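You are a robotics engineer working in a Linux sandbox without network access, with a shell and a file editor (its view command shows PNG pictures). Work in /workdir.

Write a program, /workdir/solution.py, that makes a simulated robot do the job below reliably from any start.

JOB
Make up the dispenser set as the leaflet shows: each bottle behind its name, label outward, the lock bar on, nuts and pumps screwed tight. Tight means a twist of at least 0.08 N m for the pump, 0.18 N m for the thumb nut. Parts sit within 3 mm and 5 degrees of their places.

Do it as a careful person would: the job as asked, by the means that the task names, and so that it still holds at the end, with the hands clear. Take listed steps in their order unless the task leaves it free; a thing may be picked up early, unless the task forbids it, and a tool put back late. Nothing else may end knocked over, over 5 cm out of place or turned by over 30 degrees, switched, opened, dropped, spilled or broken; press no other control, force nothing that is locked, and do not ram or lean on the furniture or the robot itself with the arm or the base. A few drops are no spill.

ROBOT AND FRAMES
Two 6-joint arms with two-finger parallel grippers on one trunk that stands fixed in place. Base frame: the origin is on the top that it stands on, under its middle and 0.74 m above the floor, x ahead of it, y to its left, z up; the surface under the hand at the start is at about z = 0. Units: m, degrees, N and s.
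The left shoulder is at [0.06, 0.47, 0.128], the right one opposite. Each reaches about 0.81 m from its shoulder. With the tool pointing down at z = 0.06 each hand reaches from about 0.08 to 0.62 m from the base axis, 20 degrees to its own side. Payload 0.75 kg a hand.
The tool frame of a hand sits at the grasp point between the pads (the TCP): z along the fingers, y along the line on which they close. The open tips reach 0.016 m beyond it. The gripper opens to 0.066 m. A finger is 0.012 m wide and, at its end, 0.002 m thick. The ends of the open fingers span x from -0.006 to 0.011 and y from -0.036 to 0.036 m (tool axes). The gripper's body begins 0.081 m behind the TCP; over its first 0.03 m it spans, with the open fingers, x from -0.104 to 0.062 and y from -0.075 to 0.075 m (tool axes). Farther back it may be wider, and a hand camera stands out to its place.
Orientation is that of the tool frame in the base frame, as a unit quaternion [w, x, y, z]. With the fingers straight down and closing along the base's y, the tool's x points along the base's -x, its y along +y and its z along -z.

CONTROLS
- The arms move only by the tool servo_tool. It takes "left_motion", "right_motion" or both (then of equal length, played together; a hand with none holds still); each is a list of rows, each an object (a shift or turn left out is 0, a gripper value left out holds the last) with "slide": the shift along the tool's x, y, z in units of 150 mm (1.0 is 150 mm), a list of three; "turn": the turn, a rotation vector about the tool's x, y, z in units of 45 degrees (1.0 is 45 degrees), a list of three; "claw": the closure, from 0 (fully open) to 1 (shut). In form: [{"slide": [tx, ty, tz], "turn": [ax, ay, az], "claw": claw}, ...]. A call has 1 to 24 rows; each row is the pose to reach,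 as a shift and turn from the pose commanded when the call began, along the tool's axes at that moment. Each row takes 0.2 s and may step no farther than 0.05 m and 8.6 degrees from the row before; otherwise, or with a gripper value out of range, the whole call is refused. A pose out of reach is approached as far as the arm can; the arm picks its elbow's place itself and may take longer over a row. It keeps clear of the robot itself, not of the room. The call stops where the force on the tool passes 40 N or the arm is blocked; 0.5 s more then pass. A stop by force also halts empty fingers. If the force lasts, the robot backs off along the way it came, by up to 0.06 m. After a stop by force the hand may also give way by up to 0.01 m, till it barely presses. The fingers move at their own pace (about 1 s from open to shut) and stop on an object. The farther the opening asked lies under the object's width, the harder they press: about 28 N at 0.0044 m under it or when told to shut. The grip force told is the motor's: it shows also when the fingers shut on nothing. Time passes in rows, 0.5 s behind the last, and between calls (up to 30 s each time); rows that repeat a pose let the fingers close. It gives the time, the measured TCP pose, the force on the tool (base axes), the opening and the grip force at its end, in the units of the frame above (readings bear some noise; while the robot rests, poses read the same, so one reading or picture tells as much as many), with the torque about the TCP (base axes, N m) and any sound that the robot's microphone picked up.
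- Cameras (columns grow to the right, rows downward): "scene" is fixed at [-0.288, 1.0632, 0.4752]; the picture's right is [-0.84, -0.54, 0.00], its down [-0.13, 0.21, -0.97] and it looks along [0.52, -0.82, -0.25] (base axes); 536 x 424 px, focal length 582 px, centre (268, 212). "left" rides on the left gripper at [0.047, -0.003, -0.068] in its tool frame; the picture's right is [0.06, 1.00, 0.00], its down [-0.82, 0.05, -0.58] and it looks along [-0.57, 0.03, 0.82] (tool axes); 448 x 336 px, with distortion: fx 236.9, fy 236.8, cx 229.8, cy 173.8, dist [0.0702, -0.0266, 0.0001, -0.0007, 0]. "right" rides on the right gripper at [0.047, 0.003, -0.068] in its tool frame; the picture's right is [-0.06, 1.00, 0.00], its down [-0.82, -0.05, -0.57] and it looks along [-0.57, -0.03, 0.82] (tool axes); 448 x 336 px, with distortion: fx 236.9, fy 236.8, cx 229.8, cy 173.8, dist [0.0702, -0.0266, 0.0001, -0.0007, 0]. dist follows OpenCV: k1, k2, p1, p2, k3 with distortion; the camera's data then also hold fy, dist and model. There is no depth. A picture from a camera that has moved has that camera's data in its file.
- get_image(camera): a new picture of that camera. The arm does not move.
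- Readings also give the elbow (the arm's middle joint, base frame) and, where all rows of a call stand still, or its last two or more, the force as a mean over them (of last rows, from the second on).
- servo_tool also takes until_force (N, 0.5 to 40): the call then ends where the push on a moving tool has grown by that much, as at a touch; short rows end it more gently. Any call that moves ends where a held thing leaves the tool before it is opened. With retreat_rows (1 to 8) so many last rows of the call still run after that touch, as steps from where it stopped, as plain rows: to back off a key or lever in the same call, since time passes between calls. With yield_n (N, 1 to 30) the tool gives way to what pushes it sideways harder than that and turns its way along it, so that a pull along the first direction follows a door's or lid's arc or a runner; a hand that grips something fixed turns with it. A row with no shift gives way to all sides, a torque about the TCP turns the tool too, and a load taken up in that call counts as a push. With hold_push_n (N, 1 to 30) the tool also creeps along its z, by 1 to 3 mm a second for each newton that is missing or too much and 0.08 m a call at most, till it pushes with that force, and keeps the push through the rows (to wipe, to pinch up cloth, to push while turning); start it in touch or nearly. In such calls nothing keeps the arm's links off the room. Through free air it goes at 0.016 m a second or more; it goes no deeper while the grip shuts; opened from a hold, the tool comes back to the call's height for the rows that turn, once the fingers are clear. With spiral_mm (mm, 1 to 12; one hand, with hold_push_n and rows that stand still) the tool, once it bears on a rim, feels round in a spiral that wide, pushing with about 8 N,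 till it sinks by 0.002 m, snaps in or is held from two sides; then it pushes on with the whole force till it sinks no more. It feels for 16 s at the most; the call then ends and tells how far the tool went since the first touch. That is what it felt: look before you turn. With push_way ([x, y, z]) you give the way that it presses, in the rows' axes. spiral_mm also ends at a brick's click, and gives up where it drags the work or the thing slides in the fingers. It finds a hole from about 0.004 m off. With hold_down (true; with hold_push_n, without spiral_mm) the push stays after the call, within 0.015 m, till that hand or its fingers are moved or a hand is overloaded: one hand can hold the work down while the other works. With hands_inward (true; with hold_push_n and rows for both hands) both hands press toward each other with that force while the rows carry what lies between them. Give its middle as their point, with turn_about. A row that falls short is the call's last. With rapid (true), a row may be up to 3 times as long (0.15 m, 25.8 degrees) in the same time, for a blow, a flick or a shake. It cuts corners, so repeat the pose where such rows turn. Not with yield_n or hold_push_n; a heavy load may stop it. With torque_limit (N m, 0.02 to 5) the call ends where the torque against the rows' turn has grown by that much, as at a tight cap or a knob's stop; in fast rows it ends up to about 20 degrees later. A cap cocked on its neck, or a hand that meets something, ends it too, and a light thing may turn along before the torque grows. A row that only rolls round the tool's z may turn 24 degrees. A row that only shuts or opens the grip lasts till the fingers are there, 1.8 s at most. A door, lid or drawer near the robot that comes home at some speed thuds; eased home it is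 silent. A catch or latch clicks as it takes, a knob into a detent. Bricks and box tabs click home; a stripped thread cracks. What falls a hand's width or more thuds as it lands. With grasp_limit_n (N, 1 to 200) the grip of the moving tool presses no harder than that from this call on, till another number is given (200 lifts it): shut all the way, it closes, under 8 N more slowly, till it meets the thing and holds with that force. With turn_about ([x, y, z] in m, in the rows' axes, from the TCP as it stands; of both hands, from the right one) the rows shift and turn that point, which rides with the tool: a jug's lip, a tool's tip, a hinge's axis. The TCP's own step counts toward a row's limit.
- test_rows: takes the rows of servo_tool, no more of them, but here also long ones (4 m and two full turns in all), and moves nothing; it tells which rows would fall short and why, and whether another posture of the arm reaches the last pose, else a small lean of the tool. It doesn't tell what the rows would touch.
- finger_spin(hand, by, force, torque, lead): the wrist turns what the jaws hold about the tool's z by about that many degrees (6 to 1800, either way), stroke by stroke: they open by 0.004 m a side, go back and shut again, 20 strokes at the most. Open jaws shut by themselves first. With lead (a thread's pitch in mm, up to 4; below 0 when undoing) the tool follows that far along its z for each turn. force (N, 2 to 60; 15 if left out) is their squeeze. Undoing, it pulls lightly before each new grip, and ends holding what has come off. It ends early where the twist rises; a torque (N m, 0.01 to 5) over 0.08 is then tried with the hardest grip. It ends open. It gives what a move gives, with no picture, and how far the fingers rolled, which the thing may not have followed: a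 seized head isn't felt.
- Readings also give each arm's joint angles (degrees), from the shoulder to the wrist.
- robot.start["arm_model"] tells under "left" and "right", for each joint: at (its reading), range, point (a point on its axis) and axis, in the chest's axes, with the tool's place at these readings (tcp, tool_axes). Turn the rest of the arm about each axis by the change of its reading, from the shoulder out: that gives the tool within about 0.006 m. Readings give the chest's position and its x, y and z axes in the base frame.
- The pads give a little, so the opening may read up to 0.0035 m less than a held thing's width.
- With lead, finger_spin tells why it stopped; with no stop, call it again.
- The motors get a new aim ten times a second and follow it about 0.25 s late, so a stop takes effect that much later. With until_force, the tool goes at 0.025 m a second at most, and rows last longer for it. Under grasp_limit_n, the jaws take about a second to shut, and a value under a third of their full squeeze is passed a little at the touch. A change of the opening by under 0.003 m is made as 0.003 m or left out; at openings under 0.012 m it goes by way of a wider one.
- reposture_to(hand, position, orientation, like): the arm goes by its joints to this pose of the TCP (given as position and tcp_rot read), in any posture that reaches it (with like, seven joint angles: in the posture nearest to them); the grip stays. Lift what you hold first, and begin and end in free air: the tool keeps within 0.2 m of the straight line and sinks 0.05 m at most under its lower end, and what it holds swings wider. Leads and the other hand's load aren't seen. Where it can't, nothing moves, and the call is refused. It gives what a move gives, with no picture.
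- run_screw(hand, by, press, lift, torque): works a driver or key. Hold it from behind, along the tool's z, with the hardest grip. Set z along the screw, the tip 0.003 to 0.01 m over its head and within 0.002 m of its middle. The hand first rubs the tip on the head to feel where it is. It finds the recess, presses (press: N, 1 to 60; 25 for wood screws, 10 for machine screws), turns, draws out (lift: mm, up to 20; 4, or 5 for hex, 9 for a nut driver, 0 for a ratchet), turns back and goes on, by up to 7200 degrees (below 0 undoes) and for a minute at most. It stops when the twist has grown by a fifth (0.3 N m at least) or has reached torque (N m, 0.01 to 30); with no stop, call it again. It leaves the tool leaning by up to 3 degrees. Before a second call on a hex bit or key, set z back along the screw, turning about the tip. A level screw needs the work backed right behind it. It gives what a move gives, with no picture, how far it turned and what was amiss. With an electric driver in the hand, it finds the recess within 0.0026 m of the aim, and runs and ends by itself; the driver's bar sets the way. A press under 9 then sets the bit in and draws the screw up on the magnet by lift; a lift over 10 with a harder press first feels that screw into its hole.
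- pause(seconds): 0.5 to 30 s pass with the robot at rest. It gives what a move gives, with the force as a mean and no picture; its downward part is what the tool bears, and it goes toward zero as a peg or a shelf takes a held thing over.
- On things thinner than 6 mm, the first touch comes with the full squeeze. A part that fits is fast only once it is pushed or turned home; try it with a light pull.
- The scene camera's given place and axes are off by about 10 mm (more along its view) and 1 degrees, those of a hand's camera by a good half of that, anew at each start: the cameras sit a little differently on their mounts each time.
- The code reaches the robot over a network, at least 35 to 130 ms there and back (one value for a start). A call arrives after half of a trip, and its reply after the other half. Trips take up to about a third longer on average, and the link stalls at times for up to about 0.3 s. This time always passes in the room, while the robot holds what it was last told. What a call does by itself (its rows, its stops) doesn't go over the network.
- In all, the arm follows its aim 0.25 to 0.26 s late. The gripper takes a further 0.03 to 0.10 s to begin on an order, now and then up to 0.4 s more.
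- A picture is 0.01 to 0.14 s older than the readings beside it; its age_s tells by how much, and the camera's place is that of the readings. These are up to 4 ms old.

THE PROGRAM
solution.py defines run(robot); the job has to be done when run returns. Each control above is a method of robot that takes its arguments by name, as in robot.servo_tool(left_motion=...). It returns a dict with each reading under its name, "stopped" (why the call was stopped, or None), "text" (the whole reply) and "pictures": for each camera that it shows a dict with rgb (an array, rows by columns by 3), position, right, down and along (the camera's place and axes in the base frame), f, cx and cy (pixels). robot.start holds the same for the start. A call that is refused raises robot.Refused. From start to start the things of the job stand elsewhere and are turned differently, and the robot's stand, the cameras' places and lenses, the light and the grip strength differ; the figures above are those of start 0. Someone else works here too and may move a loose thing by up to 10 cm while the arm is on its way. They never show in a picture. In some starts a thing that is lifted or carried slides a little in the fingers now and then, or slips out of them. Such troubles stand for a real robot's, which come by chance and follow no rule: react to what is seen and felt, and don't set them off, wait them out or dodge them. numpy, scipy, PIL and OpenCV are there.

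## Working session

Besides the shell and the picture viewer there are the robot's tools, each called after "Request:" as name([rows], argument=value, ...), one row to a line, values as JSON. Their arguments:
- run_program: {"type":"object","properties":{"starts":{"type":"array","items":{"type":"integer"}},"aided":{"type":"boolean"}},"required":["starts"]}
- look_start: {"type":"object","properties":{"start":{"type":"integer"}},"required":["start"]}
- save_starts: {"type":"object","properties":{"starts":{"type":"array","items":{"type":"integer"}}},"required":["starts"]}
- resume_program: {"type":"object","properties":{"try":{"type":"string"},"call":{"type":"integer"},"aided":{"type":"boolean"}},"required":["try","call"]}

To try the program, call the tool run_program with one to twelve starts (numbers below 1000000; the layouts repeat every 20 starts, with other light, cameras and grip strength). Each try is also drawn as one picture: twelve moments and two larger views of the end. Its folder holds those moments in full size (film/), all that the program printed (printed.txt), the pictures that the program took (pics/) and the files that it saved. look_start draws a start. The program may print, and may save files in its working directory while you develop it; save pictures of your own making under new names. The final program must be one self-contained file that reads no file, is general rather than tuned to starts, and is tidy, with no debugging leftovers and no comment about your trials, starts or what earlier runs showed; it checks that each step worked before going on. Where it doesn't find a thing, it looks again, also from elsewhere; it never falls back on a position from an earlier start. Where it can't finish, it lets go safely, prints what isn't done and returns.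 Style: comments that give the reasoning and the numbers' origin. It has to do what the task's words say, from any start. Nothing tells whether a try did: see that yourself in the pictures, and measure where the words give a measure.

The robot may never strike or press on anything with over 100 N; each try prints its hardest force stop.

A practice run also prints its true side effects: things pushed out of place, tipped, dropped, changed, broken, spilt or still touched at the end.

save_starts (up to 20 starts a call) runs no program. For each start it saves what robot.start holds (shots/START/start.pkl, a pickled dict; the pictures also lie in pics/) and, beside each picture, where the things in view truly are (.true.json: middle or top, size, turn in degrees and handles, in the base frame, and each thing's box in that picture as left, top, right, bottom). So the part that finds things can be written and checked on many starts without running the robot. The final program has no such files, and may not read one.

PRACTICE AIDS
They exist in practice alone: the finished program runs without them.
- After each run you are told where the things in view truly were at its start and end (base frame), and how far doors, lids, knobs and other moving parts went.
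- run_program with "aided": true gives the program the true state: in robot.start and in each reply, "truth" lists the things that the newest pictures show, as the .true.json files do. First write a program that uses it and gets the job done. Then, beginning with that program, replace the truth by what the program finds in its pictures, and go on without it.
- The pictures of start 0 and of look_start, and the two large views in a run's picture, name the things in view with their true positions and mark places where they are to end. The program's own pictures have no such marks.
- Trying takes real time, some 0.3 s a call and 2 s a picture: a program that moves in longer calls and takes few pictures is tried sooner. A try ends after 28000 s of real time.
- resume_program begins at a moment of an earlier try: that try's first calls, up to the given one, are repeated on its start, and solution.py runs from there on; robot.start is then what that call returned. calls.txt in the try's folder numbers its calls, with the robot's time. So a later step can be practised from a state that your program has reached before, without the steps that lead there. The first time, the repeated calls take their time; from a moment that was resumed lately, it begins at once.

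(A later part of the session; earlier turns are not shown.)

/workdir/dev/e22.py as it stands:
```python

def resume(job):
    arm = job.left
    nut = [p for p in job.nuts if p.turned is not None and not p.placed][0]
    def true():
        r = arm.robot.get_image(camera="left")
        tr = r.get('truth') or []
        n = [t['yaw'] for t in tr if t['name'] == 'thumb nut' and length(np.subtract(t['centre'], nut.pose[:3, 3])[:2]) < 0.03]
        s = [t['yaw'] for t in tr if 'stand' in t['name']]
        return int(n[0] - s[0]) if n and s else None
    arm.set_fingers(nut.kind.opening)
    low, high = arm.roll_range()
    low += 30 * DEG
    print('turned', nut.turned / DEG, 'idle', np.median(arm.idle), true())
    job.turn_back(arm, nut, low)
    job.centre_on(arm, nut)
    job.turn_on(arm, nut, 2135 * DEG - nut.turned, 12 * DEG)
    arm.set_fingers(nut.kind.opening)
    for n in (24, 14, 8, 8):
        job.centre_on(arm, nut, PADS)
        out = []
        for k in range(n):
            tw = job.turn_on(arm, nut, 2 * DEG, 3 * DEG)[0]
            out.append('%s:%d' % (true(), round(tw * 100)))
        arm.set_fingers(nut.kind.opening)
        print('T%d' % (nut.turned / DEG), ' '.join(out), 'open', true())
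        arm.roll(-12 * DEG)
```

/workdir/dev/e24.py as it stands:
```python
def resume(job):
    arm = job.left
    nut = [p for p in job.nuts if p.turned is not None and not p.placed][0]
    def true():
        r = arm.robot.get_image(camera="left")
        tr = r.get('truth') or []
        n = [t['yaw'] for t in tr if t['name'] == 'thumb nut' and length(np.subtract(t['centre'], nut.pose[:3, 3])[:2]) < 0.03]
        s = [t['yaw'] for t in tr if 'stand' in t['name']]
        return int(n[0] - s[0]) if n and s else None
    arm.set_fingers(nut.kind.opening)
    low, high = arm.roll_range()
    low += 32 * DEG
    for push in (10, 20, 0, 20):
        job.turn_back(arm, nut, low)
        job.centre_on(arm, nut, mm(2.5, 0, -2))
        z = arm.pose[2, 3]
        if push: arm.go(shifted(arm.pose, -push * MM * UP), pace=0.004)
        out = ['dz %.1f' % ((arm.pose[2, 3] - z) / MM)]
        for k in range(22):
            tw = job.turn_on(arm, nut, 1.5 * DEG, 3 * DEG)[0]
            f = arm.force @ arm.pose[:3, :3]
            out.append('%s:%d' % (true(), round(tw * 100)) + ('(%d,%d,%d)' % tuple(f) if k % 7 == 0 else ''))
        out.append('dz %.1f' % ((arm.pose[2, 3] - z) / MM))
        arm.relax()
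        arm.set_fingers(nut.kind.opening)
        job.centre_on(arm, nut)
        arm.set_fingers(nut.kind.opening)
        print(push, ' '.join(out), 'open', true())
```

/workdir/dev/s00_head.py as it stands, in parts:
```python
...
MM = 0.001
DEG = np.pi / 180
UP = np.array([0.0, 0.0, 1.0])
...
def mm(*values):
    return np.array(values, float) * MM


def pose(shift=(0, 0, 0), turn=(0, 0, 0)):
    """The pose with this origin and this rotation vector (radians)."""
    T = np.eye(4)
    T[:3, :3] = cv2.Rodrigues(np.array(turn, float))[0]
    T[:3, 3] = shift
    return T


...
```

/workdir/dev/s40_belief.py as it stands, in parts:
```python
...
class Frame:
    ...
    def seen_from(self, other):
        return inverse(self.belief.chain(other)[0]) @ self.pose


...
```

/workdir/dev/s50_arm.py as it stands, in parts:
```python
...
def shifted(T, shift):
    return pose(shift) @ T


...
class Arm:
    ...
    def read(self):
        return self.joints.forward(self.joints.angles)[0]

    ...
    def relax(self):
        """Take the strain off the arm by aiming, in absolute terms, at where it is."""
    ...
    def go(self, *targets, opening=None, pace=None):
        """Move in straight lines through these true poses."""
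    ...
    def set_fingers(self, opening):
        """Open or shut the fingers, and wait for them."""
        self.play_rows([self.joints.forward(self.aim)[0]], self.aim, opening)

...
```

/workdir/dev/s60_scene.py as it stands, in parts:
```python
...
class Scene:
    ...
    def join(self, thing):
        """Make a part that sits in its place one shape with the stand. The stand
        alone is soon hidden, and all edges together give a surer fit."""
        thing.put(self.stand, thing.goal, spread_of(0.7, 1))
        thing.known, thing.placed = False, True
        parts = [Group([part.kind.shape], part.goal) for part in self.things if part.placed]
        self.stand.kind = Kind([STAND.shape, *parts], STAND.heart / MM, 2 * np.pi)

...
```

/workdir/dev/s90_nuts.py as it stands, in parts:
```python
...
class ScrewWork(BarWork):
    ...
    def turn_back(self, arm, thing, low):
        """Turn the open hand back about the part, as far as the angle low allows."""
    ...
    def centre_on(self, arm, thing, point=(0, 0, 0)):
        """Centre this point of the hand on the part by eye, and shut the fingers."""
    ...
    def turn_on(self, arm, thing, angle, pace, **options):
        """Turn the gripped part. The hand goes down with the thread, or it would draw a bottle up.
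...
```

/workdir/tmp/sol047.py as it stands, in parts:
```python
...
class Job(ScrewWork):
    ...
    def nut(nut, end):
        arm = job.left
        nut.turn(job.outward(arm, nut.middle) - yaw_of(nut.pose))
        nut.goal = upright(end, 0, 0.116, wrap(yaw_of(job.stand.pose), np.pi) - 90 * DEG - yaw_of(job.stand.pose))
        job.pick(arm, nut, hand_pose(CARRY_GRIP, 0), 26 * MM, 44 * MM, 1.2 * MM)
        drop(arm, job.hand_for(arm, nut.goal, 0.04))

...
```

Request:
resume_program(try="060_start241", call=562, aided=true)

```text
start 241: the program ran to its end; ended at 1057 s after 243 calls; force stops 0; side effects: none; picture: runs/068_start241/film.png
truly, at the start (base frame, m): dispenser stand middle [0.319, 0.011, 0.064], turned -6.0 degrees; shampoo bottle middle [0.38, 0.36, 0.068], turned -92.0 degrees; conditioner bottle middle [0.48, 0.356, 0.068], turned -92.0 degrees; body wash bottle middle [0.28, 0.364, 0.068], turned -92.0 degrees; lock bar middle [0.377, -0.172, 0.024], turned -8.0 degrees; pump middle [0.274, -0.249, 0.074], turned -98.0 degrees; pump middle [0.358, -0.26, 0.074], turned -98.0 degrees; thumb nut middle [0.327, 0.277, 0.016], turned -2.0 degrees; thumb nut middle [0.427, 0.273, 0.016], turned -2.0 degrees; blue pump tray middle [0.371, -0.216, 0.047], turned -98.0 degrees; blue bottle tray middle [0.379, 0.325, 0.007], turned -92.0 degrees; dispenser leaflet middle [0.684, 0.057, 0.133], turned -91.0 degrees
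truly, at the end (base frame, m): dispenser stand middle [0.221, 0.005, 0.064], turned 11.0 degrees; shampoo bottle middle [0.157, -0.008, 0.074], turned 11.0 degrees; conditioner bottle middle [0.222, 0.005, 0.074], turned 11.0 degrees; body wash bottle middle [0.285, 0.018, 0.074], turned 12.0 degrees; lock bar middle [0.22, 0.005, 0.112], turned 12.0 degrees; pump middle [0.274, -0.249, 0.074], turned -98.0 degrees; pump middle [0.358, -0.26, 0.074], turned -98.0 degrees; pump middle [0.443, -0.271, 0.074], turned -98.0 degrees; thumb nut middle [0.101, -0.019, 0.125], turned -96.0 degrees; thumb nut middle [0.34, 0.029, 0.125], turned -110.0 degrees; blue pump tray middle [0.371, -0.216, 0.047], turned -98.0 degrees; blue bottle tray middle [0.379, 0.325, 0.007], turned -92.0 degrees; dispenser leaflet middle [0.684, 0.057, 0.133], turned -91.0 degrees
10 dz -0.8 -87:-3(1,0,-10) -87:-2 -87:-3 -87:-7 -87:1 -87:-7 -87:2 -87:10(0,4,-3) -88:11 -89:11 -90:11 -91:16 -92:18 -93:13 -95:20(1,-1,-5) -96:21 -97:19 -99:14 -100:16 -101:17 -102:19 -104:19(1,-2,-6) dz -2.4 open -104
20 dz -0.2 -104:11(-1,2,-18) -104:14 -104:10 -105:14 -105:13 -105:13 -105:13 -105:13(-1,5,-16) -105:15 -106:11 -106:10 -106:7 -106:7 -106:11 -106:12(0,3,-15) -106:-7 -106:2 -106:7 -106:7 -106:12 -106:15 -106:14(1,4,-14) dz 0.0 open -106
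0 dz 0.0 -106:6(3,-4,-2) -106:11 -107:21 -107:15 -108:16 -109:13 -110:20 -112:15(-1,4,0) -113:14 -114:14 -115:16 -116:18 -116:12 -116:16 -117:12(0,0,0) -117:11 -117:12 -118:14 -118:13 -118:14 -118:9 -118:6(0,-1,0) dz 0.3 open -118
20 dz -0.1 -118:8(-2,3,-16) -118:6 -118:6 -118:3 -118:8 -118:2 -118:4 -118:8(-1,2,-15) -118:16 -118:17 -119:19 -119:19 -119:21 -120:22 -120:17(1,-2,-18) -120:22 -120:20 -120:16 -121:22 -121:18 -121:14 -121:17(0,0,-15) dz 0.6 open -121
```

```bash
cd /workdir; python3 - <<'E'
s=open('dev/e22.py').read()
s=s[:s.index("    low += 30 * DEG")]
s+='''    low += 32 * DEG
    def scan(name, n, step=2, dz=0, push=0):
        job.turn_back(arm, nut, low)
        job.centre_on(arm, nut, mm(2.5, 0, dz))
        if push: arm.go(shifted(arm.pose, -push * MM * UP), pace=0.004)
        out = []
        for k in range(n):
            tw = job.turn_on(arm, nut, step * DEG, 3 * DEG)[0]
            f = arm.force @ arm.pose[:3, :3]
            out.append('%s:%d' % (true(), round(tw * 100)) + ('(%d,%d,%d)' % tuple(f) if k % 7 == 0 else ''))
        if push: arm.relax()
        arm.set_fingers(nut.kind.opening)
        print(name, ' '.join(out), 'open', true())
    def press(deep):
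        job.centre_on(arm, nut)
        arm.set_fingers(nut.kind.opening * 0.8)
        T = arm.pose.copy()
        arm.go(shifted(T, -deep * MM * UP), pace=0.004)
        print('pressed', np.round(arm.force), 'dz', np.round((arm.pose[2, 3] - T[2, 3]) / MM, 1))
        arm.go(shifted(T, 3 * MM * UP), pace=0.004)
        arm.set_fingers(nut.kind.opening)
    scan('plain', 14)
    press(25)
    scan('after', 14)
    scan('pushed', 14, dz=-2, push=10)
    scan('after', 14)
    scan('after', 14)
    scan('back', 16, step=-2)
'''
open('dev/e25.py','w').write(s)
E
python3 build.py dev/e25.py 060_start242 316
```

```text
2649 lines
```

Request:
resume_program(try="060_start242", call=316, aided=true)

```text
start 242: the program ran to its end; ended at 682 s after 234 calls; force stops 0; side effects: none; picture: runs/069_start242/film.png
truly, at the start (base frame, m): dispenser stand middle [0.334, 0.048, 0.064], turned 0.0 degrees; shampoo bottle middle [0.345, 0.354, 0.068], turned -80.0 degrees; conditioner bottle middle [0.443, 0.37, 0.068], turned -80.0 degrees; body wash bottle middle [0.246, 0.337, 0.068], turned -80.0 degrees; lock bar middle [0.37, -0.178, 0.024], turned -7.0 degrees; pump middle [0.268, -0.256, 0.074], turned -97.0 degrees; pump middle [0.353, -0.267, 0.074], turned -97.0 degrees; pump middle [0.437, -0.277, 0.074], turned -97.0 degrees; thumb nut middle [0.31, 0.261, 0.016], turned 10.0 degrees; thumb nut middle [0.408, 0.278, 0.016], turned 10.0 degrees; blue pump tray middle [0.365, -0.223, 0.047], turned -97.0 degrees; blue bottle tray middle [0.35, 0.319, 0.007], turned -80.0 degrees; dispenser leaflet middle [0.698, -0.009, 0.133], turned -83.0 degrees
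truly, at the end (base frame, m): dispenser stand middle [0.214, 0.012, 0.064], turned 12.0 degrees; shampoo bottle middle [0.15, -0.002, 0.074], turned 12.0 degrees; conditioner bottle middle [0.214, 0.013, 0.074], turned 11.0 degrees; body wash bottle middle [0.279, 0.025, 0.074], turned 11.0 degrees; lock bar middle [0.215, 0.012, 0.112], turned 12.0 degrees; pump middle [0.268, -0.256, 0.074], turned -97.0 degrees; pump middle [0.353, -0.267, 0.074], turned -97.0 degrees; pump middle [0.437, -0.277, 0.074], turned -97.0 degrees; thumb nut middle [0.095, -0.013, 0.125], turned -61.0 degrees; thumb nut middle [0.408, 0.278, 0.016], turned 10.0 degrees; blue pump tray middle [0.365, -0.223, 0.047], turned -97.0 degrees; blue bottle tray middle [0.35, 0.319, 0.007], turned -80.0 degrees
plain -67:15(0,2,0) -67:15 -67:15 -67:10 -67:7 -67:6 -67:4 -67:6(0,0,0) -67:14 -67:24 -68:25 -68:31 -69:33 -69:26 open -69
pressed [ 1.  3. 24.] dz -4.8
after -69:24(2,-3,-2) -69:18 -70:19 -70:16 -70:16 -70:11 -70:4 -70:4(1,-2,0) -70:-1 -70:9 -70:15 -70:25 -70:36 -71:38 open -71
pushed -71:26(0,2,-5) -71:24 -71:19 -71:19 -72:17 -72:13 -72:13 -72:7(-1,0,-4) -72:4 -72:4 -72:4 -72:15 -72:21 -73:18 open -73
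after -74:29(2,-3,0) -74:26 -74:28 -74:26 -74:21 -75:20 -75:15 -75:12(0,-4,0) -75:13 -75:6 -75:-1 -75:6 -75:10 -75:26 open -75
after -75:31(-2,4,0) -75:32 -75:22 -75:24 -76:24 -76:21 -76:15 -76:18(-1,-1,0) -76:14 -76:12 -76:6 -76:4 -76:5 -76:6 open -76
back -76:-34(0,-1,1) -76:-37 -75:-50 -75:-55 -75:-56 -74:-48 -74:-49 -74:-44(-3,1,0) -73:-43 -73:-27 -73:-37 -73:-32 -73:-34 -73:-30 -73:-23(1,-1,-4) -73:-21 open -73
```

```bash
cd /workdir; python3 - <<'E'
s=open('dev/e25.py').read()
s=s[:s.index("    scan('plain', 14)")]
s+='''    press(25)
    for k in range(3): scan('after', 17)
    press(25)
    for k in range(2): scan('after', 17)
    scan('pushed', 17, dz=-2, push=10)
    for k in range(2): scan('after', 17)
    scan('pushed', 17, dz=-2, push=10)
    for k in range(2): scan('after', 17)
    scan('back', 17, step=-2)
'''
open('dev/e26.py','w').write(s)
E
python3 build.py dev/e26.py 060_start241 562
```

```text
2651 lines
```

Request:
resume_program(try="060_start241", call=562, aided=true)

```text
start 241: the program ran to its end; ended at 1264 s after 539 calls; force stops 0; side effects: none; picture: runs/070_start241/film.png
truly, at the start (base frame, m): dispenser stand middle [0.319, 0.011, 0.064], turned -6.0 degrees; shampoo bottle middle [0.38, 0.36, 0.068], turned -92.0 degrees; conditioner bottle middle [0.48, 0.356, 0.068], turned -92.0 degrees; body wash bottle middle [0.28, 0.364, 0.068], turned -92.0 degrees; lock bar middle [0.377, -0.172, 0.024], turned -8.0 degrees; pump middle [0.274, -0.249, 0.074], turned -98.0 degrees; pump middle [0.358, -0.26, 0.074], turned -98.0 degrees; thumb nut middle [0.327, 0.277, 0.016], turned -2.0 degrees; thumb nut middle [0.427, 0.273, 0.016], turned -2.0 degrees; blue pump tray middle [0.371, -0.216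, 0.047], turned -98.0 degrees; blue bottle tray middle [0.379, 0.325, 0.007], turned -92.0 degrees; dispenser leaflet middle [0.684, 0.057, 0.133], turned -91.0 degrees
truly, at the end (base frame, m): dispenser stand middle [0.22, 0.006, 0.064], turned 12.0 degrees; shampoo bottle middle [0.156, -0.008, 0.074], turned 12.0 degrees; conditioner bottle middle [0.221, 0.006, 0.074], turned 12.0 degrees; body wash bottle middle [0.285, 0.019, 0.074], turned 12.0 degrees; lock bar middle [0.22, 0.005, 0.112], turned 12.0 degrees; pump middle [0.274, -0.249, 0.074], turned -98.0 degrees; pump middle [0.358, -0.26, 0.074], turned -98.0 degrees; pump middle [0.443, -0.271, 0.074], turned -98.0 degrees; thumb nut middle [0.101, -0.019, 0.125], turned -96.0 degrees; thumb nut middle [0.34, 0.03, 0.125], turned -102.0 degrees; blue pump tray middle [0.371, -0.216, 0.047], turned -98.0 degrees; blue bottle tray middle [0.379, 0.325, 0.007], turned -92.0 degrees; dispenser leaflet middle [0.684, 0.057, 0.133], turned -91.0 degrees
pressed [-1.  2. 22.] dz -3.4
after -87:8(5,-8,-4) -87:1 -87:-1 -87:1 -87:-4 -87:2 -87:7 -87:13(0,0,0) -87:18 -88:23 -88:17 -88:20 -88:14 -88:17 -88:2(-1,-3,0) -88:4 -88:6 open -88
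after -88:10(-2,1,0) -88:7 -88:2 -88:5 -88:2 -88:-2 -88:5 -88:8(1,-7,-6) -88:12 -89:23 -89:18 -89:13 -89:17 -90:15 -90:19(-2,1,0) -90:14 -90:5 open -90
after -90:6(-1,2,0) -90:6 -90:3 -90:2 -90:-2 -90:-7 -90:0 -90:11(2,-8,0) -90:15 -90:15 -90:19 -90:16 -90:19 -91:19 -91:9(-1,2,1) -91:6 -91:12 open -91
pressed [-4.  5. 16.] dz -6.1
after -91:10(-2,2,0) -91:7 -92:8 -92:3 -92:7 -91:-3 -91:-4 -92:8(0,-6,-1) -92:14 -92:17 -92:16 -92:20 -92:21 -92:21 -92:16(-1,4,0) -92:19 -93:7 open -93
after -93:12(-4,4,0) -93:6 -93:8 -93:6 -93:7 -93:2 -93:0 -93:7(1,-5,-2) -93:14 -93:16 -93:22 -93:19 -93:19 -93:16 -93:15(-1,2,0) -93:16 -93:11 open -93
pushed -93:9(-1,0,-6) -93:7 -93:6 -93:3 -93:0 -93:2 -93:4 -93:2(-2,3,-3) -94:10 -94:20 -95:13 -96:14 -98:13 -100:19 -102:13(1,-4,-8) -104:15 -105:17 open -105
after -105:15(0,0,0) -105:20 -105:18 -105:14 -105:15 -105:13 -105:12 -105:8(0,2,0) -105:5 -105:6 -105:5 -105:7 -105:1 -105:0 -105:6(0,-2,0) -105:9 -105:14 open -105
after -105:13(2,-2,0) -105:20 -106:16 -106:19 -106:16 -106:13 -106:13 -106:6(0,-7,-1) -106:9 -106:13 -106:4 -106:2 -106:2 -106:-2 -106:7(0,-8,-1) -106:13 -106:21 open -106
pushed -106:13(0,0,-9) -106:18 -108:13 -109:12 -110:12 -112:27 -113:17 -113:20(0,3,-6) -113:13 -114:19 -114:17 -114:16 -114:10 -115:12 -115:2(1,-1,-8) -115:2 -115:6 open -115
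after -114:-1(4,-5,-4) -114:-6 -114:0 -114:7 -114:13 -115:21 -115:20 -115:15(-1,2,0) -115:16 -115:15 -115:12 -115:16 -115:12 -115:10 -115:-4(0,-8,-1) -115:-2 -115:-2 open -114
after -114:3(0,0,0) -114:2 -114:1 -114:4 -114:8 -114:16 -115:23 -115:22(-2,0,0) -115:15 -115:14 -115:12 -115:15 -115:15 -115:12 -115:13(-2,3,0) -115:7 -115:7 open -114
back -114:-29(0,-3,-2) -114:-29 -114:-31 -114:-28 -114:-26 -114:-21 -114:-22 -114:-20(5,-4,-6) -114:-17 -114:-20 -114:-29 -114:-36 -114:-34 -114:-37 -114:-36(-2,0,0) -114:-28 -114:-29 open -114
```

```bash
cd /workdir; cat runs/070_start241/printed.txt | cut -c1-300; grep -i "sound\|crack\|click" runs/0{64,68,70}_start241/dev.txt | head
```

```text
pressed [-1.  2. 22.] dz -3.4
after -87:8(5,-8,-4) -87:1 -87:-1 -87:1 -87:-4 -87:2 -87:7 -87:13(0,0,0) -87:18 -88:23 -88:17 -88:20 -88:14 -88:17 -88:2(-1,-3,0) -88:4 -88:6 open -88
after -88:10(-2,1,0) -88:7 -88:2 -88:5 -88:2 -88:-2 -88:5 -88:8(1,-7,-6) -88:12 -89:23 -89:18 -89:13 -89:17 -90:15 -90:19(-2,1,0) -90:14 -90:5 open -90
after -90:6(-1,2,0) -90:6 -90:3 -90:2 -90:-2 -90:-7 -90:0 -90:11(2,-8,0) -90:15 -90:15 -90:19 -90:16 -90:19 -91:19 -91:9(-1,2,1) -91:6 -91:12 open -91
pressed [-4.  5. 16.] dz -6.1
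after -91:10(-2,2,0) -91:7 -92:8 -92:3 -92:7 -91:-3 -91:-4 -92:8(0,-6,-1) -92:14 -92:17 -92:16 -92:20 -92:21 -92:21 -92:16(-1,4,0) -92:19 -93:7 open -93
after -93:12(-4,4,0) -93:6 -93:8 -93:6 -93:7 -93:2 -93:0 -93:7(1,-5,-2) -93:14 -93:16 -93:22 -93:19 -93:19 -93:16 -93:15(-1,2,0) -93:16 -93:11 open -93
pushed -93:9(-1,0,-6) -93:7 -93:6 -93:3 -93:0 -93:2 -93:4 -93:2(-2,3,-3) -94:10 -94:20 -95:13 -96:14 -98:13 -100:19 -102:13(1,-4,-8) -104:15 -105:17 open -105
after -105:15(0,0,0) -105:20 -105:18 -105:14 -105:15 -105:13 -105:12 -105:8(0,2,0) -105:5 -105:6 -105:5 -105:7 -105:1 -105:0 -105:6(0,-2,0) -105:9 -105:14 open -105
after -105:13(2,-2,0) -105:20 -106:16 -106:19 -106:16 -106:13 -106:13 -106:6(0,-7,-1) -106:9 -106:13 -106:4 -106:2 -106:2 -106:-2 -106:7(0,-8,-1) -106:13 -106:21 open -106
pushed -106:13(0,0,-9) -106:18 -108:13 -109:12 -110:12 -112:27 -113:17 -113:20(0,3,-6) -113:13 -114:19 -114:17 -114:16 -114:10 -115:12 -115:2(1,-1,-8) -115:2 -115:6 open -115
after -114:-1(4,-5,-4) -114:-6 -114:0 -114:7 -114:13 -115:21 -115:20 -115:15(-1,2,0) -115:16 -115:15 -115:12 -115:16 -115:12 -115:10 -115:-4(0,-8,-1) -115:-2 -115:-2 open -114
after -114:3(0,0,0) -114:2 -114:1 -114:4 -114:8 -114:16 -115:23 -115:22(-2,0,0) -115:15 -115:14 -115:12 -115:15 -115:15 -115:12 -115:13(-2,3,0) -115:7 -115:7 open -114
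back -114:-29(0,-3,-2) -114:-29 -114:-31 -114:-28 -114:-26 -114:-21 -114:-22 -114:-20(5,-4,-6) -114:-17 -114:-20 -114:-29 -114:-36 -114:-34 -114:-37 -114:-36(-2,0,0) -114:-28 -114:-29 open -114
```

```bash
cd /workdir; python3 - <<'E'
s=open('dev/e22.py').read()
s=s[:s.index("    low += 30 * DEG")]
s+='''    low += 32 * DEG
    for rep in range(3):
      for x, dz in ((2.5, 0), (2.5, 2), (2.5, 4), (2.5, 6), (1.5, 3), (3.5, 3), (2.5, -2)):
        job.turn_back(arm, nut, low + rep * 50 * DEG)
        job.centre_on(arm, nut, mm(x, 0, dz))
        at = nut.seen_from(arm.hand)
        tw, os_ = [], []
        for k in range(24):
            tw.append(job.turn_on(arm, nut, 1.5 * DEG, 3 * DEG)[0]); os_.append(arm.opening)
        arm.set_fingers(nut.kind.opening)
        sm = np.convolve(tw[1:], np.ones(3) / 3, 'valid')
        print(x, dz, 'at', np.round(at[:3, 3] / MM, 1), 'tilt', np.round(at[:2, 2] / DEG, 1), 'peak %.3f mean %.3f' % (sm.max(), np.mean(tw[4:])), true(), '|', ' '.join('%d' % round(t * 100) for t in tw), '|', ' '.join('%d' % round(o * 1e4) for o in os_))
'''
open('dev/e27.py','w').write(s)
E
python3 build.py dev/e27.py 060_start241 411
```

```text
2633 lines
```

Request:
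resume_program(try="060_start241", call=411, aided=true)

```text
start 241: the program ran to its end; ended at 1396 s after 681 calls; force stops 0; side effects: none; picture: runs/071_start241/film.png
truly, at the start (base frame, m): dispenser stand middle [0.319, 0.011, 0.064], turned -6.0 degrees; shampoo bottle middle [0.38, 0.36, 0.068], turned -92.0 degrees; conditioner bottle middle [0.48, 0.356, 0.068], turned -92.0 degrees; body wash bottle middle [0.28, 0.364, 0.068], turned -92.0 degrees; lock bar middle [0.377, -0.172, 0.024], turned -8.0 degrees; pump middle [0.274, -0.249, 0.074], turned -98.0 degrees; pump middle [0.358, -0.26, 0.074], turned -98.0 degrees; thumb nut middle [0.327, 0.277, 0.016], turned -2.0 degrees; thumb nut middle [0.427, 0.273, 0.016], turned -2.0 degrees; blue pump tray middle [0.371, -0.216, 0.047], turned -98.0 degrees; blue bottle tray middle [0.379, 0.325, 0.007], turned -92.0 degrees; dispenser leaflet middle [0.684, 0.057, 0.133], turned -91.0 degrees
truly, at the end (base frame, m): dispenser stand middle [0.22, 0.006, 0.064], turned 10.0 degrees; shampoo bottle middle [0.156, -0.005, 0.074], turned 10.0 degrees; conditioner bottle middle [0.221, 0.006, 0.074], turned 10.0 degrees; body wash bottle middle [0.285, 0.017, 0.074], turned 10.0 degrees; lock bar middle [0.22, 0.005, 0.112], turned 10.0 degrees; pump middle [0.274, -0.249, 0.074], turned -98.0 degrees; pump middle [0.358, -0.26, 0.074], turned -98.0 degrees; pump middle [0.443, -0.271, 0.074], turned -98.0 degrees; thumb nut middle [0.1, -0.015, 0.125], turned -114.0 degrees; thumb nut middle [0.427, 0.273, 0.016], turned -2.0 degrees; blue pump tray middle [0.371, -0.216, 0.047], turned -98.0 degrees
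7] peak 0.207 mean 0.116 -120 | 19 21 19 22 18 17 12 14 16 11 9 9 6 4 2 1 4 0 15 15 18 21 20 19 | 246 246 248 250 250 251 251 253 253 253 253 251 251 250 250 248 246 246 246 246 246 246 248 250
1.5 3 at [ 2.2  0.7 22.8] tilt [-0.4 -0.4] peak 0.223 mean 0.114 -121 | 18 25 22 20 16 20 14 18 13 11 8 6 8 4 2 2 1 7 8 13 17 20 23 17 | 246 246 246 248 250 250 251 251 253 253 253 253 251 251 250 250 248 246 246 246 245 245 246 246
3.5 3 at [ 4.4  0.4 24.6] tilt [-0.3 -0.2] peak 0.250 mean 0.124 -122 | 16 23 22 22 16 17 16 10 15 19 8 3 7 1 3 0 -1 7 12 16 23 24 27 24 | 246 246 246 248 250 250 251 251 253 253 253 253 251 251 250 250 248 246 246 246 246 246 246 248
2.5 -2 at [ 2.9  0.7 18.8] tilt [-0.6 -0.6] peak 0.220 mean 0.076 -122 | 12 21 24 21 14 15 14 11 9 11 9 5 4 0 0 -3 1 -4 2 4 9 15 18 19 | 246 246 246 248 248 250 250 251 251 253 253 251 251 250 250 250 246 246 246 246 246 246 246 248
2.5 0 at [ 0.5  0.1 20.1] tilt [-1.3 -1.4] peak 0.183 mean 0.072 -122 | 4 2 1 -6 -8 -3 3 7 14 12 21 16 18 12 7 10 5 9 7 -1 6 4 2 2 | 251 250 250 250 246 246 246 246 246 246 246 248 250 250 251 251 253 253 253 253 251 250 250 250
2.5 2 at [ 1.2 -0.4 24.4] tilt [-0.7 -0. ] peak 0.210 mean 0.075 -123 | 4 1 1 -1 -4 2 8 9 16 28 18 17 12 13 12 7 7 5 10 -6 4 2 -3 -7 | 251 250 250 248 246 246 246 246 246 246 246 248 250 250 251 251 253 253 253 251 251 250 250 250
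2.5 4 at [ 2.9 -0.2 26.1] tilt [-0.7  0. ] peak 0.217 mean 0.097 -123 | 3 1 0 -2 -4 0 3 11 19 24 22 19 15 11 15 15 9 6 8 7 6 0 7 0 | 251 250 250 248 246 246 246 246 246 246 246 248 250 250 251 251 253 253 253 251 251 251 250 250
2.5 6 at [ 1.9 -0.3 29.1] tilt [-0.2 -0.2] peak 0.213 mean 0.105 -123 | 4 4 1 3 0 3 6 9 18 21 21 21 22 15 17 11 9 9 8 7 7 4 0 3 | 251 250 250 248 246 246 246 246 246 246 246 248 250 250 251 251 253 253 253 251 251 250 250 248
1.5 3 at [ 3.7 -0.3 23.8] tilt [-0.5 -0.1] peak 0.207 mean 0.099 -124 | 7 7 1 -1 0 -6 10 7 15 17 23 22 17 21 13 15 6 9 10 8 4 5 0 2 | 251 251 250 250 248 246 246 246 246 246 246 248 250 250 251 251 253 253 253 253 253 251 251 250
3.5 3 at [ 2.1 -0.3 23. ] tilt [ 0.1 -0.1] peak 0.193 mean 0.085 -124 | 7 6 1 2 -3 -6 2 10 14 21 21 16 16 12 16 10 10 11 5 5 6 3 1 1 | 251 251 250 250 248 246 246 246 246 246 246 248 250 250 251 251 253 253 253 253 253 251 250 250
2.5 -2 at [ 4.8 -0.3 18.5] tilt [-0.7 -0.3] peak 0.200 mean 0.092 -124 | 4 7 10 0 4 -1 4 4 9 13 20 21 19 17 10 16 8 11 9 2 7 7 2 2 | 251 251 250 250 248 246 246 246 246 246 246 246 246 248 250 251 251 253 253 253 251 251 250 250
```

```bash
cd /workdir; cut -d'|' -f1,2 runs/071_start241/printed.txt | cut -c1-200
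```

```text
2.5 0 at [ 2.7  1.  21.7] tilt [-0.5 -0.3] peak 0.197 mean 0.112 -109 | -1 6 8 12 14 21 19 19 18 15 17 16 12 11 10 11 9 2 11 4 -4 4 7 9 
2.5 2 at [ 2.4  0.8 23.9] tilt [-0.4 -0.3] peak 0.190 mean 0.123 -111 | 2 2 4 5 10 16 16 20 18 19 13 18 14 14 16 12 11 10 9 7 10 11 -6 8 
2.5 4 at [ 2.4  0.9 23.4] tilt [-0.3  0.1] peak 0.187 mean 0.108 -112 | -3 -1 -1 9 12 9 17 14 22 16 18 14 14 13 12 10 13 12 11 11 8 -10 -2 3 
2.5 6 at [ 2.9  0.7 26.3] tilt [-0.4 -0.4] peak 0.210 mean 0.127 -114 | 0 2 1 -2 3 7 14 15 19 22 22 19 21 16 17 14 17 12 11 8 5 9 3 0 
1.5 3 at [ 0.3  1.  25.1] tilt [ 0.2 -0.4] peak 0.213 mean 0.124 -115 | 4 5 3 3 6 5 10 12 20 25 19 18 17 20 15 11 12 12 14 9 11 4 4 4 
3.5 3 at [ 2.2  1.3 23.6] tilt [ 0.1 -0.2] peak 0.213 mean 0.117 -115 | 4 5 2 0 -3 0 8 5 17 19 21 22 21 14 19 14 13 11 13 9 10 8 9 4 
2.5 -2 at [ 2.3  0.7 20.6] tilt [-0.1 -0.2] peak 0.203 mean 0.112 -115 | 9 10 6 5 6 -1 0 5 6 12 12 21 24 16 19 19 12 15 12 13 11 10 6 5 
2.5 0 at [ 2.4  0.4 20.7] tilt [-0.3 -0. ] peak 0.240 mean 0.117 -117 | 15 19 20 17 12 12 12 7 7 5 7 5 5 0 3 5 15 14 25 21 26 22 17 14 
2.5 2 at [ 2.8  0.4 21.8] tilt [-0.2 -0.2] peak 0.223 mean 0.105 -118 | 17 19 16 16 13 11 10 8 11 9 7 5 1 3 -2 1 7 12 16 17 24 23 20 15 
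2.5 4 at [ 3.4  0.5 26. ] tilt [-0.3 -0.6] peak 0.220 mean 0.106 -119 | 27 21 20 16 16 16 11 14 6 7 2 8 0 3 0 -5 2 15 11 19 21 25 19 22 
2.5 6 at [ 2.2  0.6 27.1] tilt [-0.2 -0.7] peak 0.207 mean 0.116 -120 | 19 21 19 22 18 17 12 14 16 11 9 9 6 4 2 1 4 0 15 15 18 21 20 19 
1.5 3 at [ 2.2  0.7 22.8] tilt [-0.4 -0.4] peak 0.223 mean 0.114 -121 | 18 25 22 20 16 20 14 18 13 11 8 6 8 4 2 2 1 7 8 13 17 20 23 17 
3.5 3 at [ 4.4  0.4 24.6] tilt [-0.3 -0.2] peak 0.250 mean 0.124 -122 | 16 23 22 22 16 17 16 10 15 19 8 3 7 1 3 0 -1 7 12 16 23 24 27 24 
2.5 -2 at [ 2.9  0.7 18.8] tilt [-0.6 -0.6] peak 0.220 mean 0.076 -122 | 12 21 24 21 14 15 14 11 9 11 9 5 4 0 0 -3 1 -4 2 4 9 15 18 19 
2.5 0 at [ 0.5  0.1 20.1] tilt [-1.3 -1.4] peak 0.183 mean 0.072 -122 | 4 2 1 -6 -8 -3 3 7 14 12 21 16 18 12 7 10 5 9 7 -1 6 4 2 2 
2.5 2 at [ 1.2 -0.4 24.4] tilt [-0.7 -0. ] peak 0.210 mean 0.075 -123 | 4 1 1 -1 -4 2 8 9 16 28 18 17 12 13 12 7 7 5 10 -6 4 2 -3 -7 
2.5 4 at [ 2.9 -0.2 26.1] tilt [-0.7  0. ] peak 0.217 mean 0.097 -123 | 3 1 0 -2 -4 0 3 11 19 24 22 19 15 11 15 15 9 6 8 7 6 0 7 0 
2.5 6 at [ 1.9 -0.3 29.1] tilt [-0.2 -0.2] peak 0.213 mean 0.105 -123 | 4 4 1 3 0 3 6 9 18 21 21 21 22 15 17 11 9 9 8 7 7 4 0 3 
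1.5 3 at [ 3.7 -0.3 23.8] tilt [-0.5 -0.1] peak 0.207 mean 0.099 -124 | 7 7 1 -1 0 -6 10 7 15 17 23 22 17 21 13 15 6 9 10 8 4 5 0 2 
3.5 3 at [ 2.1 -0.3 23. ] tilt [ 0.1 -0.1] peak 0.193 mean 0.085 -124 | 7 6 1 2 -3 -6 2 10 14 21 21 16 16 12 16 10 10 11 5 5 6 3 1 1 
2.5 -2 at [ 4.8 -0.3 18.5] tilt [-0.7 -0.3] peak 0.200 mean 0.092 -124 | 4 7 10 0 4 -1 4 4 9 13 20 21 19 17 10 16 8 11 9 2 7 7 2 2 
```

```bash
cd /workdir && cp tmp/final_058.py solution.py && wc -l solution.py && python3 -m py_compile solution.py && grep -n -i -E "truth|open\(|pickle|imwrite|\.save\(|debug|TODO|start [0-9]|run 0[0-9][0-9]" solution.py | head -30; head -60 solution.py
```

```text
2493 solution.py
"""Make up the dispenser set, in the leaflet's order: bottles, lock bar, thumb nuts, pumps.

The parts have under 1 mm of play, while the arms are read several degrees wrong and rest
up to 0.01 m off their command. So all aiming is done by eye: the edges of simple shapes are
fitted to the hand cameras' pictures, and each fit corrects both the part and the arm.
The stand is first drawn to where both arms reach it. A step that fails raises Trouble; the
hands are then freed, the part is searched for, and the step is begun again.

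Units are m, radians, N and N m, unless a name or a comment says otherwise.
"""
import itertools
import re

import cv2
import numpy as np
from scipy.spatial.transform import Rotation

MM = 0.001
DEG = np.pi / 180
UP = np.array([0.0, 0.0, 1.0])


class Trouble(Exception):
    """A step did not work out; the caller may try it again."""


# ---------------------------------------------------------------- poses (4 x 4)

def mm(*values):
    return np.array(values, float) * MM


def pose(shift=(0, 0, 0), turn=(0, 0, 0)):
    """The pose with this origin and this rotation vector (radians)."""
    T = np.eye(4)
    T[:3, :3] = cv2.Rodrigues(np.array(turn, float))[0]
    T[:3, 3] = shift
    return T


def upright(x, y, z, yaw):
    return pose((x, y, z), (0, 0, yaw))


def inverse(T):
    back = np.eye(4)
    back[:3, :3] = T[:3, :3].T
    back[:3, 3] = -T[:3, :3].T @ T[:3, 3]
    return back


def carry(T, points):
    return np.asarray(points, float) @ T[:3, :3].T + T[:3, 3]


def six(T):
    """Shift and rotation vector of a pose, as six numbers."""
    return np.r_[T[:3, 3], Rotation.from_matrix(T[:3, :3]).as_rotvec()]
```

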